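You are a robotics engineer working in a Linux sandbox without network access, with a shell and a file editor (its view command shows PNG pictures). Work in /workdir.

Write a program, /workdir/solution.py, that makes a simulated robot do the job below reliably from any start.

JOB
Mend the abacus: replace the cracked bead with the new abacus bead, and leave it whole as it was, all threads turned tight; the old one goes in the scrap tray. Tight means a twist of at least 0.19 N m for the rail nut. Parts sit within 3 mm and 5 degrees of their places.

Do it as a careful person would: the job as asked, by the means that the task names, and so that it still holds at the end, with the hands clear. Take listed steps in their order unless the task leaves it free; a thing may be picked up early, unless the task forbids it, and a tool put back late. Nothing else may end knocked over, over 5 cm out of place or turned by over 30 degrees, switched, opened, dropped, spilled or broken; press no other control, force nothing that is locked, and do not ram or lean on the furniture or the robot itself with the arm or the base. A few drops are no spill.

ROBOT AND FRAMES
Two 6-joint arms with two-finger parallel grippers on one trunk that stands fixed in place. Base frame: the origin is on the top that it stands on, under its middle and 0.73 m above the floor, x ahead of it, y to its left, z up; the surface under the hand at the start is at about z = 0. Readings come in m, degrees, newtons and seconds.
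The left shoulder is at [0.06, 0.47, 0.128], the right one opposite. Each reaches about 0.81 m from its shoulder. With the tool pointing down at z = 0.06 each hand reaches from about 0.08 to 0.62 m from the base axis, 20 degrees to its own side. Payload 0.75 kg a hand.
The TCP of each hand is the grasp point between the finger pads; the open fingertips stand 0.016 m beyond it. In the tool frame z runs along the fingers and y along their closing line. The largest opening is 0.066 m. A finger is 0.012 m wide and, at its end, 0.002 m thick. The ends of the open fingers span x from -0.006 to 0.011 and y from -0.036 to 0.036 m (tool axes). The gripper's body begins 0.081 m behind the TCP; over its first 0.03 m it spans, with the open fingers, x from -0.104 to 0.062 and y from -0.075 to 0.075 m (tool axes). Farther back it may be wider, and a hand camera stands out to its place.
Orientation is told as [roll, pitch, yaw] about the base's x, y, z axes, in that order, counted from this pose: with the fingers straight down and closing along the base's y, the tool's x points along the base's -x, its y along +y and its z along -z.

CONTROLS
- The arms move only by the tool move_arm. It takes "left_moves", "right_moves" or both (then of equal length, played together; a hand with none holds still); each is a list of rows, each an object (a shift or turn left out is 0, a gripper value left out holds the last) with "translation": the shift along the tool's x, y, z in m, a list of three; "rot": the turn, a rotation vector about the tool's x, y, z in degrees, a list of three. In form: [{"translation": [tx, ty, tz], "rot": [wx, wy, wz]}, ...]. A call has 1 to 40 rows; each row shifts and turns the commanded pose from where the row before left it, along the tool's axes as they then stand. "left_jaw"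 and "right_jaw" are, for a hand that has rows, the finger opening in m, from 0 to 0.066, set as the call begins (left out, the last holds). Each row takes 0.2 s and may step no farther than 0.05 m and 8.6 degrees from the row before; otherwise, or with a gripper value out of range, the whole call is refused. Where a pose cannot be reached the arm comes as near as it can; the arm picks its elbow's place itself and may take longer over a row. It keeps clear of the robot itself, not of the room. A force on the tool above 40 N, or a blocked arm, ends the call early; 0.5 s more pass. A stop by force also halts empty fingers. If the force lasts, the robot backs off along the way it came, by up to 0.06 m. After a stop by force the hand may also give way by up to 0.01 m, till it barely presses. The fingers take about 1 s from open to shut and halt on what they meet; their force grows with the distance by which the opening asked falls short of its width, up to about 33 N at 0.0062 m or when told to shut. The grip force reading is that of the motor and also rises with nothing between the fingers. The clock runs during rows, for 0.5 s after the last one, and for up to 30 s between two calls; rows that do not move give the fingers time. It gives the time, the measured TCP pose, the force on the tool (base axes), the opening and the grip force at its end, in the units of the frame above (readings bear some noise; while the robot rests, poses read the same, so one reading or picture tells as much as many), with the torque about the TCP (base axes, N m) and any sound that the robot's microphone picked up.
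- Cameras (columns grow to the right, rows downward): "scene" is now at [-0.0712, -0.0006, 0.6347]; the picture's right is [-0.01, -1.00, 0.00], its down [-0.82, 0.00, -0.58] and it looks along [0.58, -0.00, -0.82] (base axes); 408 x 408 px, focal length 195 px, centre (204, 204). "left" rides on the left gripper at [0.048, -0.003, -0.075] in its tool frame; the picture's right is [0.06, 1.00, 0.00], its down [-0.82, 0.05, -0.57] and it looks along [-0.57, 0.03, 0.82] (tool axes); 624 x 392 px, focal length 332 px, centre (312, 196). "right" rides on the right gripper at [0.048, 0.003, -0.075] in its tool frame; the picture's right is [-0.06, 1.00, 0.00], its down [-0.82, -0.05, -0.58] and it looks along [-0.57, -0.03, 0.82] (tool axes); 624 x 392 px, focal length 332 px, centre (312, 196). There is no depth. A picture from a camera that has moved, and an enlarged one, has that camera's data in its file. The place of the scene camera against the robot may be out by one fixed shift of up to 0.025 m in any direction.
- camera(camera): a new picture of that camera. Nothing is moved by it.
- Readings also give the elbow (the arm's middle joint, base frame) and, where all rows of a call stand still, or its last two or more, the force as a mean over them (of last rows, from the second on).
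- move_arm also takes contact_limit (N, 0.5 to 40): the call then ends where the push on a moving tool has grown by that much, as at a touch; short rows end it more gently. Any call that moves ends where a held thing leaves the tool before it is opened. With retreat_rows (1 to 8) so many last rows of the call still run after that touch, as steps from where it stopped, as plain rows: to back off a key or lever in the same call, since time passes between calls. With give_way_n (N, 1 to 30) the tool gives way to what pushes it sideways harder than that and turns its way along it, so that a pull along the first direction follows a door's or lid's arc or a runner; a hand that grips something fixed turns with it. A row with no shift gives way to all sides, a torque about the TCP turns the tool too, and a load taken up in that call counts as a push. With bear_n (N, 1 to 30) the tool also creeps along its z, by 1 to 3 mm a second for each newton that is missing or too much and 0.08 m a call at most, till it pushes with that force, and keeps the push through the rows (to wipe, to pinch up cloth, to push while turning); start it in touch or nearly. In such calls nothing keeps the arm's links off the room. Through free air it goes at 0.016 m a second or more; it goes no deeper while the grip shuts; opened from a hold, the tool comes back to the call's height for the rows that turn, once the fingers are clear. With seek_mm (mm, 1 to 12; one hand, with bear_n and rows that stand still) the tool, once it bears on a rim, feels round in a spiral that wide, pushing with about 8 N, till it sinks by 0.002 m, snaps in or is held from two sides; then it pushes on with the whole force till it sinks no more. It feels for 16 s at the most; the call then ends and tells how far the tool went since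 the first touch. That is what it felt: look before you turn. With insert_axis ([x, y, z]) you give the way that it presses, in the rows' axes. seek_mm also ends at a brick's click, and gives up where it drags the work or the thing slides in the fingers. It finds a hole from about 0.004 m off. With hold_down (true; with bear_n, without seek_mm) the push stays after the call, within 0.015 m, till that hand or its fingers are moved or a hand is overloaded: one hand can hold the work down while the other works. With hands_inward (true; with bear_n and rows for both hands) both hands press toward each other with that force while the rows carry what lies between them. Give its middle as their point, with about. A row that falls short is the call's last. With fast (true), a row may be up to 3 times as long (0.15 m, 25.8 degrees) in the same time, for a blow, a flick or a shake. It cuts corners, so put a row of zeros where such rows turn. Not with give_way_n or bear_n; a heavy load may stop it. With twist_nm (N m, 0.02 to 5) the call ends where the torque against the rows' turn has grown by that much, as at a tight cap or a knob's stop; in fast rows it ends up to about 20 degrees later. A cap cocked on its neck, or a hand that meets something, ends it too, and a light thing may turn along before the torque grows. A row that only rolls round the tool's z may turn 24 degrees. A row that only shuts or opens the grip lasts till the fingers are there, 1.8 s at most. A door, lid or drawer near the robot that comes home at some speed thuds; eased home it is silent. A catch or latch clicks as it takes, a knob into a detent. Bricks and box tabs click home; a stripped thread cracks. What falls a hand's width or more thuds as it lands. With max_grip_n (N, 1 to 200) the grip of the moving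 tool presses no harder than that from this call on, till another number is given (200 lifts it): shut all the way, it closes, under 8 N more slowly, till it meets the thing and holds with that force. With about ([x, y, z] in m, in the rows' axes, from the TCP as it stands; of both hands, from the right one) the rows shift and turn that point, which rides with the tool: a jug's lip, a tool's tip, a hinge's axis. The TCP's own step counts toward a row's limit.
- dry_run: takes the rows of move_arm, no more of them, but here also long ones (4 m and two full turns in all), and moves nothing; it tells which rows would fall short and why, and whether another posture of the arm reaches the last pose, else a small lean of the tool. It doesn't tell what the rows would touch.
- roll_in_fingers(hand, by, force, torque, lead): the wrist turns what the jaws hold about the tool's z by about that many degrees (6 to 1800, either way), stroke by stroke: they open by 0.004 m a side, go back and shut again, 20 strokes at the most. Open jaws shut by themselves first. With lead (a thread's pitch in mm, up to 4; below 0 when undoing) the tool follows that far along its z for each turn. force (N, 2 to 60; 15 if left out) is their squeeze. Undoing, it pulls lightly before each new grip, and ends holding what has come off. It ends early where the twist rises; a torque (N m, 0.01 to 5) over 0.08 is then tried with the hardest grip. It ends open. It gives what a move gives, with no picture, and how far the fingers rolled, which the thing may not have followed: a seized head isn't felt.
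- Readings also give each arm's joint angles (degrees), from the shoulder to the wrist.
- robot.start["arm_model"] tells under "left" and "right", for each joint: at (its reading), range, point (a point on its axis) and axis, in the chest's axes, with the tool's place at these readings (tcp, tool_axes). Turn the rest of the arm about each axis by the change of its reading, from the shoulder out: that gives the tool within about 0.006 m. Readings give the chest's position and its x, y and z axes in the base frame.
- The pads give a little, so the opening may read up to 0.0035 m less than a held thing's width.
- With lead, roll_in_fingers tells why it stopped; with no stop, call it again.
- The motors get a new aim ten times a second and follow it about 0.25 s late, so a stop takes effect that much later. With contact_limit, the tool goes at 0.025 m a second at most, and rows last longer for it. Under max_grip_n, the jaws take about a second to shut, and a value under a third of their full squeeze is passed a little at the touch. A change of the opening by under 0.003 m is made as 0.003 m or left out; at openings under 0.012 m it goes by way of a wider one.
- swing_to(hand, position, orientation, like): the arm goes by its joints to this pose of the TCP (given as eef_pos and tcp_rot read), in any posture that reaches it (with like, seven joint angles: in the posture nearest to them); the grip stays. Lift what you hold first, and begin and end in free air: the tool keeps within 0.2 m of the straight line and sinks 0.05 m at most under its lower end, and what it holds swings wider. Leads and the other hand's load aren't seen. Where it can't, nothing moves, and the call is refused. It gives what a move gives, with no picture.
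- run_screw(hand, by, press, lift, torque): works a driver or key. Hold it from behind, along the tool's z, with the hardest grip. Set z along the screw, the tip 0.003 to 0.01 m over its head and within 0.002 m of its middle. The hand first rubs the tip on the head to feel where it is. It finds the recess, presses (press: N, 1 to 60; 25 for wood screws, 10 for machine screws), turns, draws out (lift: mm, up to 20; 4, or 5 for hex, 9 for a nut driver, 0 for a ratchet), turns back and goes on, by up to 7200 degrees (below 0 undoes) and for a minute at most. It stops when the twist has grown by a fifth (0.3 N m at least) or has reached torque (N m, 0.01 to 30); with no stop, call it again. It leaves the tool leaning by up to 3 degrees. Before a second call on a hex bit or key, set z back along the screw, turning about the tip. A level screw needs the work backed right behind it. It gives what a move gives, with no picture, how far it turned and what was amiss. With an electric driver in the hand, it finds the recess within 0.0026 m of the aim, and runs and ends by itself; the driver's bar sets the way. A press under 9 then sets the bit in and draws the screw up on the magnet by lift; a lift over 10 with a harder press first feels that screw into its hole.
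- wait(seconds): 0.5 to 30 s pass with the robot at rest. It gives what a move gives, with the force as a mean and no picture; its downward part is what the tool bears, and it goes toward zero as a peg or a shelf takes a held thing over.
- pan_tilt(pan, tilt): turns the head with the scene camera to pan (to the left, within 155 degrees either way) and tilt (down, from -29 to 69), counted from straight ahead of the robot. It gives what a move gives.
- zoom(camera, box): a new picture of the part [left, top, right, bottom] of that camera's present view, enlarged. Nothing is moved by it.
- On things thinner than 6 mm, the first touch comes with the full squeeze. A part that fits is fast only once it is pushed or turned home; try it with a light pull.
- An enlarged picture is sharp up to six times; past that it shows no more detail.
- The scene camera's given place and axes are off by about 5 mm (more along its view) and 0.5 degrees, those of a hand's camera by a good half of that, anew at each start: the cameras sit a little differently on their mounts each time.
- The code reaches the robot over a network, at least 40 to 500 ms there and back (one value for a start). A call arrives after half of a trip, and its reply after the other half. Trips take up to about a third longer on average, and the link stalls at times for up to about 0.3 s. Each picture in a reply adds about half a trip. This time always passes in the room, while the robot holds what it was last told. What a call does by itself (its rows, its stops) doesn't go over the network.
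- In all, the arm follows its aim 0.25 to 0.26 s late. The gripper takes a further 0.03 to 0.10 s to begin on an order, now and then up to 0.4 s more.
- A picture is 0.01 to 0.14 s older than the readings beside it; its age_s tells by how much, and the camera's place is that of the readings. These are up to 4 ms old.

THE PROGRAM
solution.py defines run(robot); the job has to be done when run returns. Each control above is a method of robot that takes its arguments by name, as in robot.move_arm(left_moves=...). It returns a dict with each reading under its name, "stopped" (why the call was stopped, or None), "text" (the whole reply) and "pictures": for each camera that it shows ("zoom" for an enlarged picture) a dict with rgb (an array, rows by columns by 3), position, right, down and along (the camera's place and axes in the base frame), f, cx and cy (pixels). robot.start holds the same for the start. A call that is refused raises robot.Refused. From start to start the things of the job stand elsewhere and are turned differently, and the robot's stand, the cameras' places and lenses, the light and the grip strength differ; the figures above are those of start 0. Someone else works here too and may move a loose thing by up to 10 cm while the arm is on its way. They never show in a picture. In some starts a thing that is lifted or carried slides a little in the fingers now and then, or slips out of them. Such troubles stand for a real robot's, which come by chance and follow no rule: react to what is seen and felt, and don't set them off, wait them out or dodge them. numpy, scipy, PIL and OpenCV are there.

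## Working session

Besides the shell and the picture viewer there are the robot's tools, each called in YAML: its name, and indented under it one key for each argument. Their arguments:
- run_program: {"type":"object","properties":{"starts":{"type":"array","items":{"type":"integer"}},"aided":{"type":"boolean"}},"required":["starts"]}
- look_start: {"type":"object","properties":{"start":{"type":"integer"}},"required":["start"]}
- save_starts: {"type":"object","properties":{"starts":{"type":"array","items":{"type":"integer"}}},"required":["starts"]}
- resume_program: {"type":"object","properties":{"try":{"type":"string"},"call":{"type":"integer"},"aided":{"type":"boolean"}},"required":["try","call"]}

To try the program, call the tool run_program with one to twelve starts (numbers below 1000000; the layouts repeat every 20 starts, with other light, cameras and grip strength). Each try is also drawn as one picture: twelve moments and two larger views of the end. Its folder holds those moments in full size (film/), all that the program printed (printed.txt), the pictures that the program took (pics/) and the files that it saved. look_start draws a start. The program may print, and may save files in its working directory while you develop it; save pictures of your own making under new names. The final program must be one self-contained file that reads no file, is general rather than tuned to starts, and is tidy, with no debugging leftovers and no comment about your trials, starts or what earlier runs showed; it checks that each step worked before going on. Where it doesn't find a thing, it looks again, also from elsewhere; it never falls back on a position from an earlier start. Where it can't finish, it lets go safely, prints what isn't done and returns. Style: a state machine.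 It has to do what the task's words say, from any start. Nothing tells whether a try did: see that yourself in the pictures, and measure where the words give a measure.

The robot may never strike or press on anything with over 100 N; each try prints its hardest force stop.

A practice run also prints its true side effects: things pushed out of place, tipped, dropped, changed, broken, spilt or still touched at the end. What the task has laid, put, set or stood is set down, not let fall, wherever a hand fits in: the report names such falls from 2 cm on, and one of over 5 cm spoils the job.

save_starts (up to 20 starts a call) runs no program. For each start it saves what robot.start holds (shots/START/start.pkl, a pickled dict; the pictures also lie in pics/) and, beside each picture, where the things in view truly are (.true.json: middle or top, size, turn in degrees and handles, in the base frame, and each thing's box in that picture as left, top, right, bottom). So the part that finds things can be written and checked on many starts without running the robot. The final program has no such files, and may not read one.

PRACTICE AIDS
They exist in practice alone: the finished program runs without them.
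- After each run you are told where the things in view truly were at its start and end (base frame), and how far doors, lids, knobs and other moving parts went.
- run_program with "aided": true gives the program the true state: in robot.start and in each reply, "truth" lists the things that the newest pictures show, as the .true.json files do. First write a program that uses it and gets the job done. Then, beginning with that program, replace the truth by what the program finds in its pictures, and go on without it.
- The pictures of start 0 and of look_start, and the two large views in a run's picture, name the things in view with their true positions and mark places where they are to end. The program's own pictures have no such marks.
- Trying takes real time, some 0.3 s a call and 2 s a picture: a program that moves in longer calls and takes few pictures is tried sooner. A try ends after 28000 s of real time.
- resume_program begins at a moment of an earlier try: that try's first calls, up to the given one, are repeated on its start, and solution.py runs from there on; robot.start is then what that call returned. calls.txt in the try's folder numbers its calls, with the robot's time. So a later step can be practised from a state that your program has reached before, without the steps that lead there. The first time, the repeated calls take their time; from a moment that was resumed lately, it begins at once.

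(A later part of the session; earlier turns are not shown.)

```bash
cd /workdir; cat src/c_arm.py; cat src/x_far.py; cat src/z_debug.py
```

```text
# ---------------------------------------------------------------- arms
HANDS = ('left', 'right')
JOINTS = [0, 1, 3, 4, 5, 6]
DOWN = np.diag([-1., 1, -1])
FRICTION = np.radians([.25, .58, .52, .19, .17, .35])      # how far a joint trails its aim, either way
SLIP = np.radians([.13, .2, .18, .07, .08, .12])           # how unevenly a joint makes a small step
SCATTER = .001                                             # how far the aim of any one move is off
STRETCH = .592                                             # the farthest that the wrist is sent from the shoulder
SWING = np.radians(75)                                     # the farthest that an arm is swung toward the trunk
TWIST = np.radians(155)                                    # the farthest that the wrist is rolled either way
LONG_ROLL = np.radians(23.9)                               # the most that the wrist rolls in one row
WIDE, FULL_GRIP = .066, 200
PAD_X = .002                                               # how far the middle of the pads lies off the wrist's axis


class Stopped(Exception):
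    """A move ended early, or the hand no longer holds its load."""


def grasp_pose(p, yaw, pitch=0):
    """Fingers down at p; the camera looks toward `yaw`, and `pitch` swings the fingertips that way."""
    return pose(p, rot(UP * yaw) @ rot((0, -pitch, 0)) @ DOWN)


class Chain:
    """The joints of one arm."""

    def __init__(self, model, chest):
        self.axes = unit(np.array(model['axis'])[JOINTS])
        self.points = np.array(model['point'])[JOINTS] + chest
        self.zero = np.radians(model['at'])[JOINTS]
        U, _, V = np.linalg.svd(np.array(model['tool_axes']).T)
        self.tool = pose(model['tcp'] + chest, U @ V)
        self.shoulder = self.points[1]
        self.wrist = apply(inv(self.tool), self.points[4])
        self.upper, self.fore = np.linalg.norm(self.points[[1, 4]] - self.points[2], axis=1)

    def forward(self, q):
        """The tool's pose, its rates by joint, and the joints' places."""
        T, axes, points = np.eye(4), [], []
        for axis, point, angle in zip(self.axes, self.points, q - self.zero):
            axes.append(T[:3, :3] @ axis)
            points.append(apply(T, point))
            R = rot(axis * angle)
            T = T @ pose(point - R @ point, R)
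        T = T @ self.tool
        return T, np.c_[np.cross(axes, T[:3, 3] - points), axes].T, np.array(points)

    def levers(self, q):
        """How far out from the shoulder and from the elbow the wrist's weight hangs."""
        points = self.forward(q)[2]
        out = np.hypot(*(points[[4, 2]] - self.shoulder)[:, :2].T)
        return np.array([0, out[0], out[0] - out[1], 0, 0, 0])

    def solve(self, T, q, forward=None):
        for _ in range(40):
            now, J = (forward or self.forward)(q)[:2]
            miss = gap(T, now)
            if np.abs(miss).max() < 2e-6:
                break
            change = np.linalg.solve(J.T @ J + 1e-6 * np.eye(6), J.T @ miss)
            q = q + change / max(1, np.abs(change).max() / .3)
        return q

    def azimuth(self, p):
        return np.arctan2(p[..., 1] - self.shoulder[1], p[..., 0] - self.shoulder[0])

    def wrist_at(self, T):
        return T[..., :3, :3] @ self.wrist + T[..., :3, 3]

    def elbow_at(self, T):
        out = self.wrist_at(T) - self.shoulder
        length = np.linalg.norm(out, axis=-1, keepdims=True)
        along = (length ** 2 + self.upper ** 2 - self.fore ** 2) / (2 * length)
        over = unit(np.cross(np.cross(out, UP), out))
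        return self.shoulder + out * along / length + over * np.sqrt(np.maximum(self.upper ** 2 - along ** 2, 0))

    def wrist_angles(self, T):
        """How far the forearm is rolled, the wrist is bent and the hand is rolled at a tool pose."""
        wrist = self.wrist_at(T)
        forearm = unit(wrist - self.elbow_at(T))
        hinge = unit(np.cross(forearm, T[..., :3, 2]))
        x, y = ((hinge * T[..., :3, k]).sum(-1) for k in (0, 1))
        level_hinge = unit(np.cross(UP, wrist - self.shoulder))
        return np.arccos((hinge * level_hinge).sum(-1)), np.arccos((forearm * T[..., :3, 2]).sum(-1)), np.arctan2(-x, y)

    def roll_at(self, T):
        return self.wrist_angles(T)[2]


class Belief:
    """A Kalman filter for where the abacus stands and for how each hand truly lies against its readings.

    Per arm it holds six joint offsets, the give of shoulder and elbow under weight, and a rest that fades as the arm moves."""
    REST = np.array([.0012] * 3 + [.004] * 3)

    def __init__(self):
        arm = np.r_[np.radians([2, 1.5, 1.5, 3.5, 2, 3.5]), .03, .03, self.REST]
        self.x = np.zeros(31)
        self.P = np.diag(np.r_[.015, .015, .03, arm, arm] ** 2)

    @property
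    def abacus(self):
        return level(self.x[:2], self.x[2])

    def jolt(self):
        """The frame has been touched, so it may have shifted in its stand."""
        self.P[:3, :3] += np.diag([.0006, .0006, .004]) ** 2

    @staticmethod
    def share_of(arm):
        return 3 + 14 * HANDS.index(arm.hand) + np.arange(14)

    def true(self, arm, q):
        """The true pose of the tool at the read joints q, its rates by joint and its rates by state."""
        x, levers = self.x[self.share_of(arm)], arm.chain.levers(q)
        T, J, _ = arm.chain.forward(q + x[:6] + levers * np.r_[0, x[6:8], 0, 0, 0])
        H = np.zeros((6, len(self.x)))
        H[:, self.share_of(arm)] = np.c_[J, (J * levers)[:, 1:3], np.eye(6)]
        return nudged(T, x[8:]), J, H

    def against_abacus(self, arm):
        """The rates by state of the tool's pose against the abacus, in the axes of the abacus."""
        T, _, H = self.true(arm, arm.q)
        H[:2, :2] = -np.eye(2)
        H[:, 2] = -np.r_[np.cross(UP, T[:3, 3] - self.abacus[:3, 3]), UP]
        return np.kron(np.eye(2), self.abacus[:3, :3].T) @ H

    def doubt(self, H):
        return np.sqrt(np.diag(H @ self.P @ H.T))

    def fade(self, arm, travel):
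        keep, rest = np.exp(-travel / 1.2), self.share_of(arm)[8:]
        self.x[rest] *= keep
        self.P[rest] *= keep
        self.P[:, rest] *= keep
        self.P[rest, rest] += (1 - keep ** 2) * self.REST ** 2

    def learn(self, H, miss, noise):
        gain = self.P @ H.T @ np.linalg.inv(H @ self.P @ H.T + noise)
        self.x += gain @ miss
        self.P -= gain @ H @ self.P
        self.P = (self.P + self.P.T) / 2


class Arm:
    """Moves one hand to true poses, making up for the sag and the friction of its joints."""

    def __init__(self, robot, hand, belief):
        self.robot, self.hand, self.belief = robot, hand, belief
        self.side = 1 if hand == 'left' else -1
        self.chain = Chain(robot.start['arm_model'][hand], np.array(robot.start['chest position']))
        self.q, self.bias = self.chain.zero, np.zeros(6)
        self.load, self.hold = None, np.eye(4)      # the part in the fingers, and its pose in the tool's axes
        self.read(robot.start)
        self.lose_aim()
        self.mount = self.told_mount = inv(self.chain.forward(self.q)[0]) @ Picture(robot.start['pictures'][hand]).told
        belief.learn(self.true(self.q)[2][:3], np.zeros(3), np.eye(3) * .006 ** 2)

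    # readings
    def locate(self, T, near):
        q = self.chain.solve(T, near)
        self.belief.fade(self, np.linalg.norm((q - self.q) * (1, 1, 1, 1, 1, .3)))
        self.q = q

    def read(self, reply):
        R = Rotation.from_euler('xyz', reply[self.hand + '_tcp_rot'], degrees=True).as_matrix() @ DOWN
        self.locate(pose(reply[self.hand + '_eef_pos'], R), np.radians(reply[self.hand + '_joint angles'])[JOINTS])
        self.width, self.twist = reply[self.hand + '_width'], reply[self.hand + '_moment'] @ R[:, 2]
        return reply

    def picture(self):
        pic = Picture(self.robot.camera(camera=self.hand)['pictures'][self.hand])
        self.locate(pic.told @ inv(self.told_mount), self.q)
        pic.hide_fingers(self.mount, self.width)
        return pic

    def true(self, q):
        return self.belief.true(self, q)

    @property
    def T(self):
        return self.true(self.q)[0]

    @property
    def eye(self):
        return self.T @ self.mount

    @property
    def tip(self):
        """The point of the tool whose place counts: the underside of the load, or the spot between the pads."""
        return self.hold[:3, 3] if self.load else UP * .009

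    @property
    def crosswise(self):
        """Whether the pads hold the load by its faces or edges rather than by its girth."""
        return abs(self.hold[1, 2]) > .15

    def grips(self, part):
        return (.01 if self.crosswise else part.width - .007) < self.width < part.width + .003

    def miss(self, T):
        """How far the tip and the tool's turn are from what T asks, and the rates of that by joint."""
        now, J, _ = self.true(self.q)
        J = np.r_[J[:3] + np.cross(J[3:].T, now[:3, :3] @ self.tip).T, J[3:]]
        return np.r_[apply(T, self.tip) - apply(now, self.tip), gap(T, now)[3:]], J

    # reach
    def overreach(self, T):
        """The level shift that would bring the wrist within the arm's length and within its swing."""
        wrist = self.chain.wrist_at(T)
        out = wrist - self.chain.shoulder
        flat = out * (1, 1, 0)
        length, radius = (np.linalg.norm(v, axis=-1, keepdims=True) for v in (out, flat))
        swing = -self.side * self.chain.azimuth(wrist)[..., None] - self.belief.x[self.belief.share_of(self)[0]]
        return self.side * np.cross(UP, flat) * np.maximum(swing - SWING, 0) - flat / radius * np.maximum(length - STRETCH, 0)

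    def reaches(self, T):
        """Whether the arm takes up a tool pose as it is, with its joints well inside their ranges."""
        forearm, bend, roll = self.chain.wrist_angles(T)
        wrist = self.chain.wrist_at(T)
        roomy = (np.linalg.norm(wrist - self.chain.shoulder, axis=-1) > .2) & (self.side * self.chain.azimuth(wrist) < .6)
        return (np.linalg.norm(self.overreach(T), axis=-1) < .001) & roomy & (forearm < 1.2) & (bend > .4) & (bend < 2.05) & (np.abs(roll) < TWIST)

    def within_reach(self, T):
        """T, leant about the tip as far as the arm's reach asks."""
        for _ in range(30):
            shift, tip = self.overreach(T), apply(T, self.tip)
            if np.linalg.norm(shift) < 5e-5 or T[2, 2] > -.6:
                break
            lever = self.chain.wrist_at(T) - tip
            R = rot(np.cross(lever, shift) / max(lever @ lever, 2 * np.linalg.norm(shift)))
            T = pose(tip - R @ tip, R) @ T
        return T

    # the aim of the joints, which they trail by their sag and their slack
    def sag(self, q):
        return self.bias + np.radians([0, .6, -.5, 0, 0, 0]) + np.radians([0, -3.6, 0, 0, 0, 0]) * self.chain.levers(q)

    def rebias(self, way):
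        """After a move in free air; `way` is the direction in which each joint last moved, or 0."""
        lag = self.aim - self.q - self.sag(self.q)
        self.slack = np.where(way == 0, np.clip(lag, -FRICTION, FRICTION), way * FRICTION)
        scatter, doubt = np.linalg.inv(self.chain.forward(self.q)[1])[:, :3] * SCATTER, (.8 * FRICTION) ** 2
        noise = scatter @ scatter.T + np.diag(doubt + SLIP ** 2 + (way == 0) * FRICTION ** 2)
        self.bias = np.clip(self.bias + doubt * np.linalg.solve(noise, lag - self.slack), -.02, .02)

    def lose_aim(self):
        self.aim, self.slack = self.q, np.clip(-self.sag(self.q), -FRICTION, FRICTION)

    def set_aim(self):
        """Tell the robot the aim outright; only in free air."""
        self.bias = np.zeros(6)
        aim = self.q + self.sag(self.q)
        T = self.chain.forward(aim)[0]
        angles = Rotation.from_matrix(T[:3, :3] @ DOWN).as_euler('xyz', degrees=True)
        try:
            self.read(self.robot.swing_to(hand=self.hand, position=T[:3, 3].tolist(), orientation=angles.tolist(),
                                          like=np.insert(np.degrees(aim), 2, 0).tolist()))
        except self.robot.Refused:
            return
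        self.aim = aim
        self.rebias(np.zeros(6))

    def rows(self, aims):
        poses, rows = [self.chain.forward(q)[0] for q in [self.aim] + aims], []
        for a, b in zip(poses, poses[1:]):
            d = gap(inv(a) @ b, np.eye(4))
            n = int(max(np.linalg.norm(d[:3]) / .045, np.linalg.norm(d[3:]) / .145)) + 1
            rows += [{'translation': (rot(-d[3:] * k / n) @ d[:3] / n).tolist(), 'rot': np.degrees(d[3:] / n).tolist()} for k in range(n)]
        return rows

    def play(self, rows, aim, jaw=None, **options):
        if jaw is not None:
            options[self.hand + '_jaw'] = float(min(jaw, WIDE))
        self.aim = aim
        for k in range(0, len(rows), 40):
            reason = self.read(self.robot.move_arm(**{self.hand + '_moves': rows[k:k + 40]}, **options))['stopped']
            if reason:
                self.lose_aim()
                raise Stopped(reason)
        if self.load and self.width < self.load.width / 3:
            raise Stopped('the fingers are empty')

    # moves
    def open(self, jaw):
        self.play([{}], self.aim, jaw, max_grip_n=FULL_GRIP)

    def shut(self, force=FULL_GRIP):
        """Shut the fingers, with each joint's aim amid its slack, where the joint stands firmest."""
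        aim, self.slack = self.aim - self.slack, np.zeros(6)
        self.play(self.rows([aim]) + [{}] * 4, aim, 0, max_grip_n=force)

    def roll_toward(self, yaw):
        """The turn of the wrist, within its range, after which the camera looks toward `yaw`."""
        now = self.chain.roll_at(self.T)
        return now - wrap(now + yaw - heading(self.T))

    def roll(self, angle):
        """Turn the wrist alone; a positive angle runs a nut down."""
        n = int(abs(angle) / LONG_ROLL - 1e-6) + 1
        T, J, _ = self.chain.forward(self.aim)
        change = np.eye(6)[5] * angle * np.sign(J[3:, 5] @ T[:3, 2])
        self.slack[5] = np.sign(change[5]) * FRICTION[5]
        self.play([{'rot': [0, 0, float(np.degrees(angle) / n)]}] * n, self.aim + change)

    def wring(self, angle, torque, biting):
        """Roll in steps, shorter ones once the thread bites, till the twist reaches the torque or the fingers stray.

        Returns the greatest twist."""
        start, most = self.T, 0
        while angle > .05 and most < torque and np.hypot(*(self.T - start)[:2, 3]) < .005:
            stride = min(angle, LONG_ROLL / 2 if biting or most > torque / 3 else LONG_ROLL)
            self.roll(stride)
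            angle, most = angle - stride, max(most, -self.twist)
        return most

    def follow(self, poses, jaw=None, free=True):
        """Pass through true poses that lie close together; `free` tells that nothing holds the hand back."""
        start, q, slack, aims = self.q, self.q, self.slack, []
        for T in poses:
            before, q = q, self.chain.solve(self.within_reach(T), q, self.true)
            slack = np.clip(slack + 6 * (q - before), -FRICTION, FRICTION)
            aims.append(q + self.sag(q) + slack)
        self.slack = slack
        self.play(self.rows(aims), aims[-1], jaw)
        if free:
            self.rebias(np.sign(slack) * (np.abs(slack) == FRICTION) * (np.abs(self.q - start) > .001))

    def line(self, T, pace=.01, jaw=None, free=True):
        """Go straight to T, at most `pace` in a row."""
        now = self.T
        d = gap(T, now)
        n = int(max(np.linalg.norm(d[:3]) / pace, np.linalg.norm(d[3:]) / .1)) + 1
        self.follow([nudged(now, d * (k + 1) / n) for k in range(n)], jaw, free)

    def pass_height(self, height, way):
        """Go up (way 1) or down (way -1) at least as far as this height, aiming farther while the joints stick; True if it got there."""
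        for extra in (.002, .005, .009):
            short = (height - self.T[2, 3]) * way
            if short > 0:
                self.line(raised(self.T, way * (short + extra)), .005, free=False)
        return (height - self.T[2, 3]) * way <= 0

    def route(self, end, height):
        """Poses that lead up from here, across at the given height with little lean, and down to `end`."""
        ends = []
        for T in (self.T, end):
            yaw = self.chain.azimuth(self.chain.wrist_at(T)) + self.chain.roll_at(T)
            ends.append(np.r_[T[:3, 3], yaw, rotvec(rot(-UP * yaw) @ T[:3, :3] @ DOWN)])
        sides, way = [], []
        for e in ends:
            top = np.r_[e[:2], max(e[2], height), e[3], e[4:] / max(1, np.linalg.norm(e[4:]) / .36)]
            sides.append([e] + [np.r_[(e + top)[:3] / 2, e[3:]]] * bool((top - e)[4:].any()) + [top])
        corners = sides[0] + sides[1][::-1]
        for a, b in zip(corners, corners[1:]):
            n = int(max(np.linalg.norm((b - a)[:3]) / .03, np.linalg.norm((b - a)[3:]) / .13) + .99)
            way += [a + (b - a) * (k + 1) / n for k in range(n)] + [b] * min(n, 2)
        return [self.within_reach(pose(w[:3], rot(UP * w[3]) @ rot(w[4:]) @ DOWN)) for w in way[:-1] or ends[1:]]

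    def settle(self, T, across=.001, height=.0015, tilt=.02, turn=.02, tries=6):
        """In free air, step those joints that bring the tool within the given bounds of T most surely."""
        T, bounds, bias = self.within_reach(T), np.array([across, across, height, tilt, tilt, turn]), self.bias
        for k in range(tries + 3):
            miss, J = self.miss(T)
            miss, J = miss / bounds, J / bounds[:, None]
            worst = max(np.hypot(*miss[:2]), abs(miss[2]), np.hypot(*miss[3:5]), abs(miss[5]))
            lag = self.aim - self.q - self.sag(self.q) + self.bias - bias
            blocked = np.linalg.norm((J @ (lag - np.clip(lag, -FRICTION, FRICTION)) * bounds)[:3]) > .009
            if worst <= (1 if k < tries else 2) or blocked:
                break
            options = []
            for pick in range(1, 64):
                use = (pick >> np.arange(6)) & 1
                change = np.linalg.solve((J * use).T @ (J * use) + 300 * np.eye(6), (J * use).T @ miss)
                risk = use * SLIP * np.where(change * self.slack > 0, .6, 1)
                options.append((((miss - J @ change) ** 2).sum() + ((J * risk) ** 2).sum(), change * use))
            change = min(options, key=lambda option: option[0])[1]
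            way, before = np.sign(change), self.q
            aim = self.aim + change + way * np.maximum(.8 * (FRICTION - way * self.slack), .1 * FRICTION)
            self.play(self.rows([aim]), aim)
            self.rebias(way * ((self.q - before) * way > np.minimum(.3 * np.abs(change), .001)))

    def slide_in(self, T):
        """Work a load that rests on a tip toward T, in small steps mostly of the wrist; True once it has sunk below T."""
        pushes = 0
        for steps_left in range(14, -1, -1):
            miss, J = self.miss(self.within_reach(T))
            if miss[2] > .003 or not steps_left:
                return miss[2] > .003
            off = np.hypot(*miss[:2])
            push = pushes < 7 and (off < .0012 or miss[2] < 0)
            pushes += push
            shift, A = np.r_[unit(miss[:2]) * min(.0025, 1.5 * off), -.001 * push], np.r_[J[:3], .03 * J[3:]]
            change = np.linalg.solve(A.T @ A + np.diag([.003, .03, .03, .0003, .0003, .003]), J[:3].T @ shift)
            change *= np.linalg.norm(shift) / (np.linalg.norm(J[:3] @ change) + 1e-9)
            change[5] += (miss[5] - J[5] @ change) / J[5, 5]
            self.play(self.rows([self.aim + change]), self.aim + change)

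# ================= development only: cycles on the far nut
_D['cap'] = 760
def _nut_truth(tag):
    job = _D['job']; arm = job.arm; nut = job.eyes.nuts[1]
    r = job.robot._r.camera(camera=arm.hand); t = r.get('truth') or []
    t = t.get('things', []) if isinstance(t, dict) else t
    home = job.eyes.home(nut)[:3, 3]
    ns = [x for x in t if 'nut' in x['name'] and 'centre' in x and np.linalg.norm(np.subtract(x['centre'], home)[:2]) < .05]
    rl = [x for x in t if x['name'] == 'abacus rail']
    l = _D['last']; h = arm.hand
    LOG('      NUT', tag, [(_mm(x['centre']), x.get('tilt')) for x in ns], 'rail', [(_mm(x['centre']), x.get('tilt')) for x in rl], 'tip', _mm(apply(arm.T, UP * .009)), 'lean %.1f' % np.degrees(np.arccos(min(1, -arm.T[2, 2]))), 'F', l[h + '_force'], 'w', arm.width, 'J3 %.1f' % np.degrees(arm.q[2]))
def _near_free():
    job = _D['job']
    return job.part is job.eyes.nuts[1] and job.part.rise > .003 and job.part.where in ('stud', 'abacus')
_wrap(Arm, 'roll', lambda s, r, a: _near_free() and _nut_truth('roll'))
_wrap(Arm, 'shut', lambda s, r, *a: _near_free() and _nut_truth('shut'))
_wrap(Arm, 'open', lambda s, r, *a: _near_free() and _nut_truth('open'))
_wrap(Job, 'recover', None, lambda s: s.part is s.eyes.nuts[1] and _nut_truth('stop'))
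_choose = Job.choose
def _cycle(self):
    far = self.eyes.nuts[1]
    if self.cracked and far.where == 'hand' and self.cracked.where == 'abacus':
        self.cracked.where, self.assembly, far.tries = 'tray', [far], 0; self.stops = 0
        LOG('CYCLE off')
    return _choose(self)
_cycle.__name__ = 'choose'; Job.choose = _cycle
def _screw_on(self):
    nut, (look, low, high) = self.part, self.plan.stroke(self.part)
    LOG('SCREW_ON')
    if not self.reach_nut(look): return self.choose
    for _ in range(6):
        if nut.rise < .0036:
            self.cracked.where = 'abacus'; LOG('CYCLE on'); break
        self.turn_nut(high, low, LIGHT_GRIP, push=.002 * (nut.rise > FREE - .0008))
        self.swing_open(look)
        if not self.sees_nut(): break
    return self.choose
Job.screw_on = _screw_on


# ================= development only: logging layer
import pickle, traceback, time as _time
np.set_printoptions(precision=2, suppress=True, linewidth=220)
_D = dict(t=0, n=0, log=None, pics=[], job=None, calls=0, recs=[])
def LOG(*a):
    if _D['log']: _D['log'].write('%6.1f ' % _D['t'] + ' '.join(str(x) for x in a) + '\n'); _D['log'].flush()
def _wrap(cls, name, after=None, before=None):
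    f = getattr(cls, name)
    def g(self, *a, **k):
        if before: before(self, *a, **k)
        r = f(self, *a, **k)
        if after: after(self, r, *a, **k)
        return r
    g.__name__ = name; setattr(cls, name, g)
def _mm(v): return np.asarray(v) * 1000
def _g(d): return '%s %s' % (_mm(d[:3]), np.degrees(d[3:]))
def _flush():
    for pic in _D['pics']:
        im = np.where(pic.blind[..., None], pic.rgb * .7 + [0, 0, 50], pic.rgb).astype(np.uint8)
        for u, good in pic.marks.values():
            for a, ok in zip(u.round().astype(int), good):
                if 0 <= a[0] < im.shape[1] and 0 <= a[1] < im.shape[0]: cv2.circle(im, tuple(a.tolist()), 1, (0, 255, 255) if ok else (255, 0, 255), -1)
        cv2.imwrite('v%03d.jpg' % pic.n, im[..., ::-1], [cv2.IMWRITE_JPEG_QUALITY, 88])
    _D['pics'] = []
def _pic(self, r, *a, **k):
    if len(_D['pics']) > 3: _flush()
    _D['n'] += 1; self.n = _D['n']; self.marks = {}; _D['pics'].append(self)
_wrap(Picture, '__init__', _pic)
def _refined(self, r, *a, **k):
    P, N, C = self.visible_edges(4)
    if len(P) >= 12:
        u = self.pic.pixels(apply(self.T, P)); o, s = self.pic.edges(u, N, C, 2)
        self.pic.marks[len(self.shape.bands) > 20] = (u, (np.abs(o) < 1.2) & (s > 3))
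    LOG('      fit v%03d n%d %.2f %d' % (self.pic.n, len(self.shape.bands), self.share, self.count), _g(self.offset))
_wrap(Fit, 'refine', _refined)
_wrap(Fit, 'likeness', lambda s, r: LOG('      like %.2f' % r))
def _shot(s, r): _D['recs'].append((r.n, s.hand, r.told, s.mount, s.width, s.T, s.belief.abacus, s.hold, s.load and s.load.kind, [(p.kind, p.where, p.home, p.rise, p.T, p.tilt) for p in _D['job'].eyes.parts]))
_wrap(Arm, 'picture', _shot)
def _read(s, r, reply):
    _D['t'] = reply.get('time_s', 0); _D['last'] = reply
    if _D['t'] > _D.get('cap', 1350): raise RuntimeError('time cap')
    if reply.get('stopped'): LOG('   STOP', reply['stopped'], 'w', s.width)
    for l in reply.get('text', '').split('\n'):
        if 'sound' in l or 'short' in l: LOG('   TEXT', l[:200])
_wrap(Arm, 'read', _read)
def _lag(s):
    lag = s.aim - s.q - s.sag(s.q) + s.bias - s._b
    return 'lag%.0f' % (1000 * np.linalg.norm(s.chain.forward(s.q)[1][:3] @ (lag - np.clip(lag, -FRICTION, FRICTION))))
def _settle0(s, T, *a, **k): s._b = s.bias; s._m = s.miss(s.within_reach(T))[0]; s._t = _D['t']
_wrap(Arm, 'settle', lambda s, r, T, *a, **k: LOG('    settle', _lag(s), '%.1fs' % (_D['t'] - s._t), _mm(s._m[:3]), '->', _g(s.miss(s.within_reach(T))[0])), _settle0)
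_wrap(Arm, 'line', lambda s, r, T, *a, **k: LOG('    line', _mm(T[:3, 3]).round(), 'miss', _g(s.miss(s.within_reach(T))[0])))
_wrap(Arm, 'shut', lambda s, r, *a: LOG('    shut', a, 'w', s.width, 'z %.1f' % (1000 * s.T[2, 3])))
_wrap(Arm, 'roll', lambda s, r, a: LOG('    roll %.0f z %.1f J6 %.0f tw %.2f' % (np.degrees(a), 1000 * s.T[2, 3], np.degrees(s.q[5]), s.twist)))
_wrap(Arm, 'wring', lambda s, r, *a: LOG('    wring %.2f' % r, 'w', s.width, _mm((s.T - s._T0)[:3, 3])), lambda s, *a: setattr(s, '_T0', s.T))
_wrap(Arm, 'slide_in', lambda s, r, T: LOG('    slide', r, '%.1fs' % (_D['t'] - s._t), _mm(s._m[:3]), '->', _g(s.miss(s.within_reach(T))[0])), _settle0)
_wrap(Arm, 'pass_height', lambda s, r, h, w: (not r) and LOG('    pass_height failed', h, w))
_wrap(Arm, 'set_aim', lambda s, r: LOG('    set_aim', np.degrees(s.bias)))
_wrap(Job, 'travel', lambda s, r, T, *a: LOG('   travel', s.arm.hand, _mm(T[:3, 3]).round(), 'yaw %.0f lean %.0f' % (np.degrees(heading(T)), np.degrees(np.arccos(min(1, -s.arm.T[2, 2])))), 'top %.0f' % (1000 * s._top), 'miss', _mm(s.arm.miss(s.arm.within_reach(T))[0][:3])))
_wrap(Planner, 'route', lambda s, r, *a: setattr(_D['job'], '_top', max(W[2, 3] for W in r)))
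_wrap(Planner, 'grasp', lambda s, r, part, spot, **k: spot is part.T and LOG('    grasp', part.name, k, _mm(part.T[:3, 3]), 'tilt %.0f' % np.degrees(part.tilt), r and (r[0].hand, 'lean %.0f' % np.degrees(np.arccos(-r[1][2, 2])), _mm(r[1][:3, 3]))))
_wrap(Eyes, 'gauge', lambda s, r, arm, pic: LOG('    gauge', r, _g(gap(arm.hold, arm.load.hold()))))
_wrap(Eyes, 'sight', lambda s, r, *a: LOG('    sight', r, _mm(s.belief.x[:2]), '%.2f' % np.degrees(s.belief.x[2])))
_wrap(Eyes, 'find_on_stud', lambda s, r, arm, pic, nut: LOG('    stud', r, _mm((inv(s.belief.abacus) @ nut.T)[:3, 3] - nut.home)))
_wrap(Eyes, 'find_on_abacus', lambda s, r, arm, pic, part: LOG('    on_abacus', part.where, _mm(part.T[:3, 3])))
_wrap(Eyes, 'load_on_frame', lambda s, r, arm: LOG('    on_frame', None if r is None else (_mm(r[:3, 3]), _mm(apply(r, arm.load.spine[[0, -1]])[:, 2])), 'belief', _mm((inv(s.belief.abacus) @ arm.T @ arm.hold)[:3, 3])))
_wrap(Eyes, 'find_lying', lambda s, r, arm, part: LOG('    lying', r, _mm(part.T[:3, 3]), 'yaw %.1f tilt %.0f' % (np.degrees(heading(part.T)), np.degrees(part.tilt))))
_wrap(Eyes, 'redness', lambda s, r, *a: LOG('    redness', len(r), sorted((round(float(v), 2), k) for k, v in r.items())[:3]))
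_wrap(Eyes, 'scan', lambda s, r, *a: LOG('    scan v%03d tray' % _D['n'], None if s.tray is None else _mm(s.tray[:2, 3]), [(p.name, _mm(p.T[:2, 3])) for p in s.those('lying')]))
_wrap(Eyes, 'in_tray', lambda s, r, *a: LOG('    in_tray', r))
def _state(name):
    def before(s):
        if name != 'choose': LOG(name.upper(), s.part.name if s.part else '', s.arm.hand if s.arm else '')
    _wrap(Job, name, None, before)
for _n in 'survey inspect resight search unscrew lift_nut look_closer doubt rule_out make_room take_off set_down pick_up scrap put_on screw_on tighten recover check finish report'.split(): _state(_n)
def _save():
    job = _D['job']; _flush()
    cv2.imwrite('room.png', np.dstack([job.room.bare * 255, job.room.taken * 255, patch(job.belief.abacus, BOARD) * 255]).astype(np.uint8)[::-1, ::-1])
    pickle.dump((_D['recs'], job.belief.x), open('log.pkl', 'wb'))
class _Spy:
    def __init__(s, r): s._r = r
    def __getattr__(s, k): return getattr(s._r, k)
    def camera(s, **k):
        r = s._r.camera(**k); t = r.get('truth') or []
        _D['truth'] = t = t.get('things', []) if isinstance(t, dict) else t
        arm = _D['job'].arm
        odd = [(x['name'][-9:], *(int(1000 * v) for v in x['centre']), x.get('tilt')) for x in t if any(k in x['name'] for k in ('bead', 'nut', 'rail')) and 'centre' in x
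               and (x['centre'][2] < .024 or (x.get('tilt') or 0) > 12) and not (arm and arm.load and np.linalg.norm(arm.T[:3, 3] - x['centre']) < .03)]
        new = [o for o in odd if not any(o[0] == p[0] and np.abs(np.subtract(o[1:], p[1:])).max() < 5 for p in _D.setdefault('seen', []))]
        _D['seen'] = _D.get('seen', []) + new
        if new: LOG('      TRUTH', new)
        return r
def run(robot):
    _D['log'] = open('log.txt', 'w'); _D['job'] = job = Job(_Spy(robot))
    try: job.run()
    except Exception: LOG(traceback.format_exc()); print(traceback.format_exc()[-700:])
    finally: _save()
    print('t %.0f stops %d' % (_D['t'], job.stops))
```

```bash
cd /workdir; grep -n "def stroke" -A22 src/f_plan.py; grep -n "class Part" -A50 src/*.py | cut -d- -f3- | head -80; grep -n "def find_on_stud" -A28 src/e_eyes.py; cat lg.sh; ls
```

```text
136:    def stroke(self, nut):
137-        """The hand's heading for a broadside look at the nut, and the two ends of a wrist stroke, of which it is one."""
138-        middle = nut.arm.chain.azimuth(self.eyes.home(nut)[:3, 3])
139-        turns = wrap(heading(self.eyes.belief.abacus) + np.array([-.5, .5]) * np.pi - middle)
140-        look = max((turn for turn in turns if abs(turn) < TWIST), key=abs)
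141-        return middle + look, *sorted((middle + look, middle - np.sign(look) * TWIST))
src/e_eyes.py:7:class Part:
    """A bead, a nut or the rail. Its origin is the middle of its underside; `home` is its place in the axes of the abacus."""

    def __init__(self, kind, name, home, where='abacus'):
        self.kind, self.name, self.home = kind, name, np.array(home, float)
        self.where = where                  # abacus, stud (a nut that is not tight), hand, lying, tray or lost
        self.T, self.tilt = None, 0         # the level pose of the spot where it was last known, and its lean toward x there
        self.sure = False                   # whether that lean is known
        self.rise = self.twist = 0          # how far a nut stands over its seat, and the twist that it has held against
        self.arm = None                     # the arm that serves its place
        self.tries = self.misses = 0        # the steps begun with it, and the failures to put it on
        self.slips = []                     # the tool poses in which taking it from where it lies has failed
        self.shape = getattr(Shape(), kind)((0, 0, 0))
        self.width = {'nut': .025, 'rail': .03}.get(kind, .028)
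        self.entry = STUD_TOP if kind in ('nut', 'rail') else ROD_TOP
        self.spine = np.outer(np.linspace(-.09, .09, 9) if kind == 'rail' else [0], (1, 0, 0))

    def hold(self, pitch=0):
        """Its pose in the tool's axes when it lies amid the pads. Over a bead the gripper's body tips up a little."""
        pitch += .03 * (self.kind in ('bead', 'cracked'))
        return pose((PAD_X, 0, .009)) @ inv(grasp_pose(MIDDLE, 0, pitch))

    def height(self, tilt):
        """How high its middle lies when it rests with this lean."""
        return max(r * abs(np.sin(tilt)) + (MIDDLE[2] - z) * np.cos(tilt) for _, _, z, r in self.shape.rings + [[0, 0, 0, 0]])

    def lie(self, tilt):
        """Its pose against the spot on which it rests with this lean."""
        return pose(UP * self.height(tilt), rot((0, tilt, 0))) @ pose(-MIDDLE)

    def lies(self):
        """The turns and leans in which it may have come to rest."""
        around = np.radians(np.arange(0, 360, 45))
        if self.kind == 'nut':
            return [(0, 0), (0, np.pi)] + [(turn, np.pi / 2) for turn in around]
        return [(0, 0)] + [(turn, tilt) for tilt, turns in ((.7, around), (np.pi / 2, around[:4])) for turn in turns if self.kind != 'rail']

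    def note(self, T):
        """Remember that it rests in this pose."""
        middle, axis = apply(T, MIDDLE), T[:3, 2]
        yaw = np.arctan2(axis[1], axis[0]) if np.hypot(*axis[:2]) > .3 else heading(T)
        self.tilt = np.arctan2(axis @ rot(UP * yaw)[:, 0], axis[2])
        self.T = level(middle, yaw, middle[2] - self.height(self.tilt))

    @property
    def round(self):
        """Whether it can be gripped from any side."""
        return self.kind != 'rail' and abs(np.sin(self.tilt)) < .2


class Eyes:
185:    def find_on_stud(self, arm, pic, nut):
186-        """Note the axis and the rise of a nut that sits on its stud; True if it was seen."""
187-        seen = self.fit_part(arm, pic, nut, [inv(arm.T) @ self.home(nut)], [.002, .002, .003, .02, .02, 1e-4])
188-        nut.note(self.home(nut) if seen is None else arm.T @ seen)
189-        nut.rise = nut.T[2, 3] - nut.home[2]
190-        return seen is not None
191-
192-    def find_on_abacus(self, arm, pic, part):
193-        """Note a lost part that has fallen back to its place, or that is perched over it."""
194-        heights = [part.home[2] + .004 * (part.kind == 'nut'), part.entry] + [part.entry - .01] * (part.kind == 'rail')
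195-        guesses = [inv(arm.T) @ self.home(part, height) for height in heights]
196-        seen = self.fit_part(arm, pic, part, guesses, [.002, .002, .003, .02, .04, .02 if part.kind == 'rail' else 1e-4])
197-        if seen is None:
198-            return
199-        off = apply(inv(self.belief.abacus) @ arm.T @ seen, part.spine) - part.spine - part.home
200-        if (np.abs(off) < (.003, .003, .008 if part.kind == 'nut' else .003)).all():
201-            part.where, part.rise = ('stud', off[0, 2]) if part.kind == 'nut' else ('abacus', 0)
202-            part.note(arm.T @ seen)
203-        elif off[:, 2].min() > -.003 and part.home[2] + off[:, 2].max() > RAIL_Z and self.doubts((arm.T @ seen)[:2, 3]) < 2:
204-            part.where = 'lying'
205-            part.note(arm.T @ seen)
206-
207-    def load_on_frame(self, arm):
208-        """The pose of the load in the frame's own axes, from one picture of both, or None."""
209-        pic = arm.picture()
210-        if self.gauge(arm, pic):
211-            fit = self.fit_frame(arm, pic, np.array([.002, .002, .003, .01, .015, .008]))
212-            if fit:
213-                return inv(arm.mount @ fit.T) @ arm.hold
#!/bin/sh
awk -v a=$2 -v b=$3 '$1>=a && $1<=b' runs/$1/log.txt | grep -v "  fit \|  like " | cut -c1-${4:-150}
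__pycache__
build.sh
lg.sh
mont.py
mv.py
old
pics
runs
shots
solution.py
src
st.sh
start0
tmp
vv.sh
```

```bash
cd /workdir; cat tmp/rise.py; python3 tmp/rise.py 023 025 | tail -60 | cut -c1-220
```

```text
import sys,glob,re
for d in sorted(sum((glob.glob(f'runs/{r}_*') for r in sys.argv[1:]),[])):
    out=None; shut=False; seen=set()
    for l in open(d+'/log.txt'):
        w=l.split()
        if len(w)<2: continue
        if w[1]=='UNSCREW' and w[2] not in seen:
            seen.add(w[2]); out=[d[5:8]+d[14:], w[2]]; turns=0; first=None; tz=''
        elif out is None: continue
        elif w[1]=='shut': shut=True
        elif w[1]=='roll':
            if shut: turns-=float(w[2])/360
            shut=False
        elif w[1]=='NUT' and w[2]=='open':
            m=re.search(r'NUT open \[\(array\(\[.*?, .*?, *([\d.]+)\]',l); tz='/%s'%m.group(1)[2:3] if m else ''
        elif w[1]=='stud':
            r=float(re.findall(r'-?\d+\.\d*',l.split('[')[1])[2])
            out.append(('%.1f:'%turns if turns else '')+'%.1f'%r+tz); tz=''
        elif w[1]=='on_frame': out.append('@%.1f lift %s'%(turns, re.findall(r'-?\d+\.\d*',l.split('on_frame')[1])[2] if 'None' not in l else None))
        elif w[1].isupper() and w[1] not in ('LIFT_NUT','NUT','TRUTH'):
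            print(' '.join(out), w[1]); out=None
023100 near -1.0 -0.7 0.8:-0.2 1.6:0.8 2.4:1.5 3.2:2.5 4.0:3.2 4.8:4.2 5.6:5.0 6.5:5.2 @6.8 lift 178.63 SET_DOWN
023100 far -0.7 -0.9 0.8:-0.3 1.5:0.7 2.3:1.5 3.1:2.0 3.8:2.6 4.6:3.7 5.4:4.4 6.1:4.7 6.9:5.1 @7.2 lift 185.32 SET_DOWN
023101 near -1.1 -0.9 0.8:-0.2 1.6:0.9 2.4:1.6 3.2:2.7 4.0:3.2 4.9:4.0 5.7:4.7 6.5:5.1 @6.8 lift 180.82 SET_DOWN
023101 far -0.5 -0.9 0.8:-0.4 1.5:0.8 2.3:1.7 3.1:2.2 3.8:3.0 4.6:3.9 5.4:4.6 6.1:5.3 @6.5 lift 180.04 SET_DOWN
023102 near -1.4 -1.1 0.8:-0.3 1.6:0.6 2.4:1.4 3.2:2.0 4.0:2.9 4.8:3.9 5.6:4.8 6.4:5.0 7.2:5.0 @7.6 lift 183.5 SET_DOWN
023102 far -0.8 -0.9 0.8:-0.1 1.5:-0.4 2.3:0.8 3.1:0.7 SEARCH
023103 near -0.9 -0.9 0.8:0.1 1.5:1.0 2.3:1.5 3.0:2.3 3.8:2.9 4.6:4.0 5.3:4.7 6.1:5.3 @6.4 lift 181.78 SET_DOWN
023103 far -0.8 -0.6 0.7:-0.2 1.5:0.5 2.2:1.4 2.9:1.9 3.6:2.8 4.4:3.5 5.1:4.2 5.8:4.8 6.5:5.5 @6.9 lift 179.2 SET_DOWN
023104 near -1.2 -1.0 0.8:-0.3 1.5:0.7 2.3:1.4 3.1:2.0 3.8:3.1 4.6:3.7 5.3:4.5 6.1:4.9 @6.7 lift 180.45 SET_DOWN
023104 far -1.0 -0.8 0.8:0.0 1.5:0.9 2.3:1.6 3.1:2.4 3.8:3.1 4.6:3.8 5.4:4.7 6.1:5.4 @6.5 lift 180.83 SET_DOWN
023105 near -1.2 -0.9 0.8:-0.2 1.6:0.8 2.5:1.5 3.3:2.5 4.1:3.4 4.9:4.2 5.7:4.9 6.6:5.2 @6.9 lift 179.3 SET_DOWN
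023105 far -0.7 -1.2 0.8:-0.6 1.5:0.3 2.3:1.1 3.1:2.0 3.9:3.0 4.6:3.7 5.4:4.6 6.2:5.1 7.0:5.2 @7.3 lift 178.29 SET_DOWN
023106 near -1.2 -1.0 0.8:0.1 1.5:0.8 2.3:1.4 3.1:2.4 3.9:3.0 4.6:3.9 5.4:4.4 6.2:5.2 6.9:5.3 @7.3 lift 179.56 SET_DOWN
023106 far -0.8 -1.1 0.7:-0.4 1.5:0.6 2.2:1.2 3.0:2.1 3.7:3.0 4.4:3.6 5.2:4.3 5.9:5.1 6.6:5.3 @7.0 lift 180.45 SET_DOWN
023107 near -1.0 -1.1 0.8:-0.2 1.6:0.7 2.4:1.3 3.2:2.1 4.0:3.1 4.8:3.6 5.6:4.8 6.4:5.0 7.3:5.2 @7.6 lift 180.06 SET_DOWN
023107 far -0.8 -1.2 0.8:-0.6 1.5:0.3 2.3:1.3 3.1:2.0 3.8:2.9 4.6:3.8 5.4:4.4 6.1:5.0 6.9:5.1 @7.2 lift 176.9 SET_DOWN
023108 near -1.1 -0.9 0.8:-0.1 1.5:0.8 2.3:1.2 3.1:2.0 3.9:2.7 4.6:3.6 5.4:4.3 6.2:4.9 6.9:5.0 @7.3 lift 180.09 SET_DOWN
023108 far -0.5 -0.9 0.7:-0.4 1.5:0.6 2.2:1.4 3.0:2.0 3.7:2.8 4.4:3.4 5.2:4.3 5.9:5.0 6.6:5.2 @7.0 lift 177.99 SET_DOWN
023109 near -0.9 -0.9 0.8:0.1 1.5:0.6 2.3:1.6 3.1:2.2 3.8:2.9 4.6:3.9 5.3:4.4 6.1:5.2 6.9:5.3 @7.2 lift 179.07 SET_DOWN
023109 far -1.3 -1.2 -0.4 0.8:0.5 1.5:1.3 2.3:1.9 3.1:2.7 3.8:3.6 4.6:4.4 5.4:5.0 @6.0 lift 180.63 SET_DOWN
023110 near -1.1 -1.2 0.8:-0.1 1.6:0.8 2.4:1.5 3.2:2.3 4.0:3.2 4.8:4.0 5.6:5.0 6.4:5.2 @6.8 lift 179.34 SET_DOWN
023110 far -0.8 -1.2 0.8:-0.4 1.5:0.4 2.3:1.3 3.1:1.9 3.8:2.8 4.6:3.6 5.4:4.2 6.1:4.9 6.9:5.0 @7.2 lift 190. SET_DOWN
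023111 near -0.9 -1.0 0.8:-0.2 1.6:0.9 2.4:1.3 3.2:2.3 3.9:3.0 4.7:3.8 5.5:4.5 6.3:5.1 7.1:5.0 @7.4 lift 179.49 SET_DOWN
023111 far -1.2 -1.2 0.8:-0.7 1.5:0.5 2.3:1.2 3.0:2.0 3.8:2.6 4.5:3.8 5.3:4.5 6.0:5.0 6.8:5.1 @7.1 lift 181.42 SET_DOWN
025100 near -0.8 -0.8 0.8:0.0 1.6:1.1 2.4:1.5 3.2:2.6 4.0:3.3 4.8:4.2 5.6:4.9 6.4:5.2 @6.8 lift 178.3 SET_DOWN
025100 far -0.6 -1.1 0.8:-0.6 1.5:0.4 2.3:1.5 3.1:2.0 3.8:2.7 4.6:3.6 5.4:4.2/6 6.1:4.7/6 6.9:5.0/6 7.7:4.9/6 @8.0 lift 178.15 CYCLE
025101 near -1.2 -1.1 0.8:-0.1 1.6:0.8 2.4:1.5 3.2:2.6 4.0:3.2 4.9:4.1 5.7:4.9 6.5:5.3 @6.8 lift 181.49 SET_DOWN
025101 far -0.4 -0.9 0.8:-0.3 1.5:1.0 2.3:1.5 3.1:2.4 3.8:3.1 4.6:3.6/5 5.4:4.5/6 6.2:5.1/6 6.9:5.0/6 @7.3 lift 180.14 CYCLE
025102 near -1.4 -1.1 0.8:-0.4 1.6:0.7 2.4:1.4 3.2:2.5 4.0:3.1 4.8:3.9 5.6:4.8 6.4:5.2 @6.8 lift 181.68 SET_DOWN
025102 far -0.8 -1.4 0.8:-1.1 1.5:-0.0 2.3:1.0 3.0:1.7 3.8:2.6 4.6:3.4 5.3:4.4/6 6.1:5.0/6 6.9:5.1/6 @7.2 lift 177.22 CYCLE
025107 near -0.9 -1.2 0.8:-0.2 1.6:0.8 2.4:1.6 3.2:2.1 4.0:3.2 4.8:3.7 5.6:4.8 6.4:5.0 7.2:5.0 @7.6 lift 179.46 SET_DOWN
025107 far -0.6 -0.9 0.8:-0.5 1.5:0.4 2.3:1.6 3.1:2.1 3.8:3.0 4.6:3.6 5.4:4.7 6.1:5.1 6.9:5.2 @7.2 lift 186.7 CYCLE
025110 near -1.2 -1.0 0.8:-0.1 1.6:1.0 2.4:1.7 3.2:2.4 4.0:3.1 4.8:4.1 5.6:4.9 6.4:5.2 @6.8 lift 179.21 SET_DOWN
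025110 far -0.8 -2.1 0.8:-0.2 1.5:0.7 2.3:1.1 3.1:2.1 3.8:2.8 4.6:3.3 5.3:4.3/6 6.1:4.9/6 6.9:5.0/6 @7.2 lift 180.68 CYCLE
025115 near -1.1 -0.9 0.8:0.0 1.6:0.8 2.4:1.6 3.2:2.3 4.1:3.2 4.9:4.2 5.7:4.9 6.5:5.2 @6.8 lift 179.36 SET_DOWN
025115 far -0.8 -1.0 0.8:-0.5 1.5:0.6 2.3:1.2 3.1:1.9 3.8:2.8 4.6:3.6 5.4:4.3/6 6.2:4.9/6 6.9:5.2/6 @7.3 lift 185.17 CYCLE
025116 near -0.8 -1.0 0.8:0.0 1.6:0.6 2.4:1.6 3.2:2.5 4.0:3.0 4.9:4.0 5.7:5.0 6.5:5.0 @6.8 lift 180.51 SET_DOWN
025116 far -0.3 -1.2 0.8:-0.6 1.5:0.2 2.3:1.3 3.1:1.8 3.8:2.4 4.6:3.6 5.4:4.5/6 6.1:4.7/6 6.9:4.4/6 7.7:4.4 SEARCH
025117 near -0.8 -0.9 0.8:-0.1 1.6:0.9 2.4:1.4 3.2:2.5 4.0:3.0 4.8:3.9 5.6:4.9 6.4:5.2 @6.8 lift 177.69 SET_DOWN
025117 far -1.0 -1.2 0.8:-0.6 1.5:0.5 2.3:1.5 3.1:2.0 3.8:2.8 4.6:3.6 5.4:4.5/6 6.1:4.8/6 6.9:5.2/6 @7.2 lift 183.43 CYCLE
025119 near -1.2 -0.9 0.8:-0.2 1.6:0.8 2.4:1.6 3.2:2.5 4.0:3.1 4.8:3.9 5.6:5.0 6.4:5.1 @6.8 lift 181.35 SET_DOWN
025119 far -0.8 -1.0 0.8:-0.6 1.5:0.3 2.3:1.0 3.1:1.9 3.8:2.6 4.6:3.5 5.4:4.4/6 6.1:4.6/6 6.9:5.0/6 7.7:4.8/6 @8.0 lift 178.69 STOP
025122 near -1.3 -1.0 0.8:-0.2 1.6:0.8 2.4:1.6 3.2:2.1 4.0:3.2 4.8:3.9 5.6:4.8 6.4:5.0 7.2:5.1 @7.6 lift 180.84 SET_DOWN
025122 far -0.9 -0.8 0.8:-0.5 1.5:0.5 2.3:1.3 3.1:1.9 3.8:2.7 4.6:3.6 5.3:4.2 6.1:4.9 6.9:5.0 @7.2 lift 178. CYCLE
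```

```bash
cd /workdir; ./lg.sh 025_start102 735 765 210; for r in runs/025_*; do awk '/SCREW_ON/{f=1} f&&/ shut /{z=$NF; g=1} f&&g&&/ roll /{printf "%s>%s ", z, $5; f=0; g=0}' $r/log.txt; echo; done
```

```text
 735.9     line [319.   6. 208.] miss [-0.6   1.33 -0.41] [ 0.17  0.06 -0.57]
 735.9     gauge True [-1.73  0.09  0.32] [ 0.44  1.13 -0.  ]
 735.9     sight True [333.33 101.53] 270.41
 737.4     line [334.   6. 201.] miss [ 0.6  -1.19  2.15] [-0.6  -0.35 -0.01]
 737.4     gauge True [-1.49  0.01  0.12] [ 0.77  1.44 -0.  ]
 738.5     settle lag4 1.1s [ 0.62 -1.29 -2.55] -> [-0.14  0.58 -0.05] [-0.01  0.29 -0.04]
 739.7     line [334.   6. 188.] miss [0.04 0.91 0.37] [ 0.06 -0.06  0.31]
 739.7     slide True 0.0s [0.04 0.91 4.37] -> [0.04 0.91 4.37] [-0.37 -0.32  0.33]
 739.7     gauge True [-1.34 -0.05 -0.02] [ 1.03  1.7  -0.  ]
 739.7     on_frame (array([ 96.88,   0.63, 168.96]), array([168.96, 168.96])) belief [ 96.69  -0.3  169.35]
 741.2     line [334.   6. 184.] miss [-1.06  0.87 -2.71] [0.13 0.28 0.31]
 741.2     gauge True [-1.15 -0.09  0.04] [ 1.53  2.97 -0.  ]
 741.2     on_frame (array([ 96.56,   0.85, 168.19]), array([168.19, 168.19])) belief [ 96.6    0.79 168.48]
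 743.1       NUT open [] rail [] tip [335.21   2.57 179.25] lean 2.8 F [0.7, 0.0, -0.4] w 0.0389 J3 33.1
 744.1     line [334.   5. 186.] miss [-0.69  2.27  2.21] [0.16 0.06 0.19]
 744.1 SCREW_ON
 744.1     sight True [332.84 101.49] 270.33
 744.1     stud True [0.44 0.15 5.03]
 744.1     settle lag1 0.0s [-1.44  2.11  2.47] -> [-1.44  2.11  2.47] [ 0.23  0.21 -0.02]
 747.9     roll -275 z 185.7 J6 159 tw 0.03
 747.9       NUT roll [(array([338.,   4., 176.]), 0)] rail [(array([337., 100., 156.]), 0)] tip [334.32   3.55 176.76] lean 2.0 F [3.2, -4.1, 2.0] w 0.0389 J3 35.5
 751.5     settle lag1 3.6s [-0.76  1.5  -0.22] -> [-1.05  0.16  1.49] [ 0.04  0.4  -0.31]
 753.1     shut (9,) w 0.0234 z 187.4
 753.1       NUT shut [(array([337.,   5., 178.]), 0)] rail [(array([337., 101., 157.]), 0)] tip [333.17   5.14 178.38] lean 1.9 F [-2.4, 4.6, -0.2] w 0.0234 J3 36.0
 754.2     line [333.   5. 185.] miss [ 0.1   0.22 -1.49] [0.1  0.01 0.09]
 757.2     roll 275 z 193.5 J6 -115 tw -0.08
 757.2       NUT roll [] rail [] tip [334.13   6.48 184.52] lean 2.7 F [0.7, -0.6, 0.6] w 0.0234 J3 36.3
 758.4       NUT open [] rail [] tip [333.82   7.01 184.64] lean 2.5 F [-0.8, 2.8, -1.8] w 0.0374 J3 36.2
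 758.4     sight True [332.69 101.61] 270.35
 758.4     stud False [-0.    0.    5.01]
 758.4 SEARCH far rail nut left
36.1>184.9 36.0>188.5 35.1>187.1 37.2>182.1 
35.0>185.7 35.3>185.3 35.3>186.2 35.1>186.0 
36.6>191.2 36.3>182.1 35.9>186.5 36.0>193.5 
35.1>183.4 36.6>185.5 35.6>187.8 
37.4>185.5 36.5>191.6 36.0>177.3 35.4>179.1 
35.8>185.8 36.0>184.0 35.4>184.4 35.6>183.5 
185.9>183.8 
37.1>184.9 36.2>184.6 35.2>189.6 36.9>184.3 
186.5>185.5 
36.8>178.9 35.7>187.3 35.2>186.9 34.8>187.5 
```

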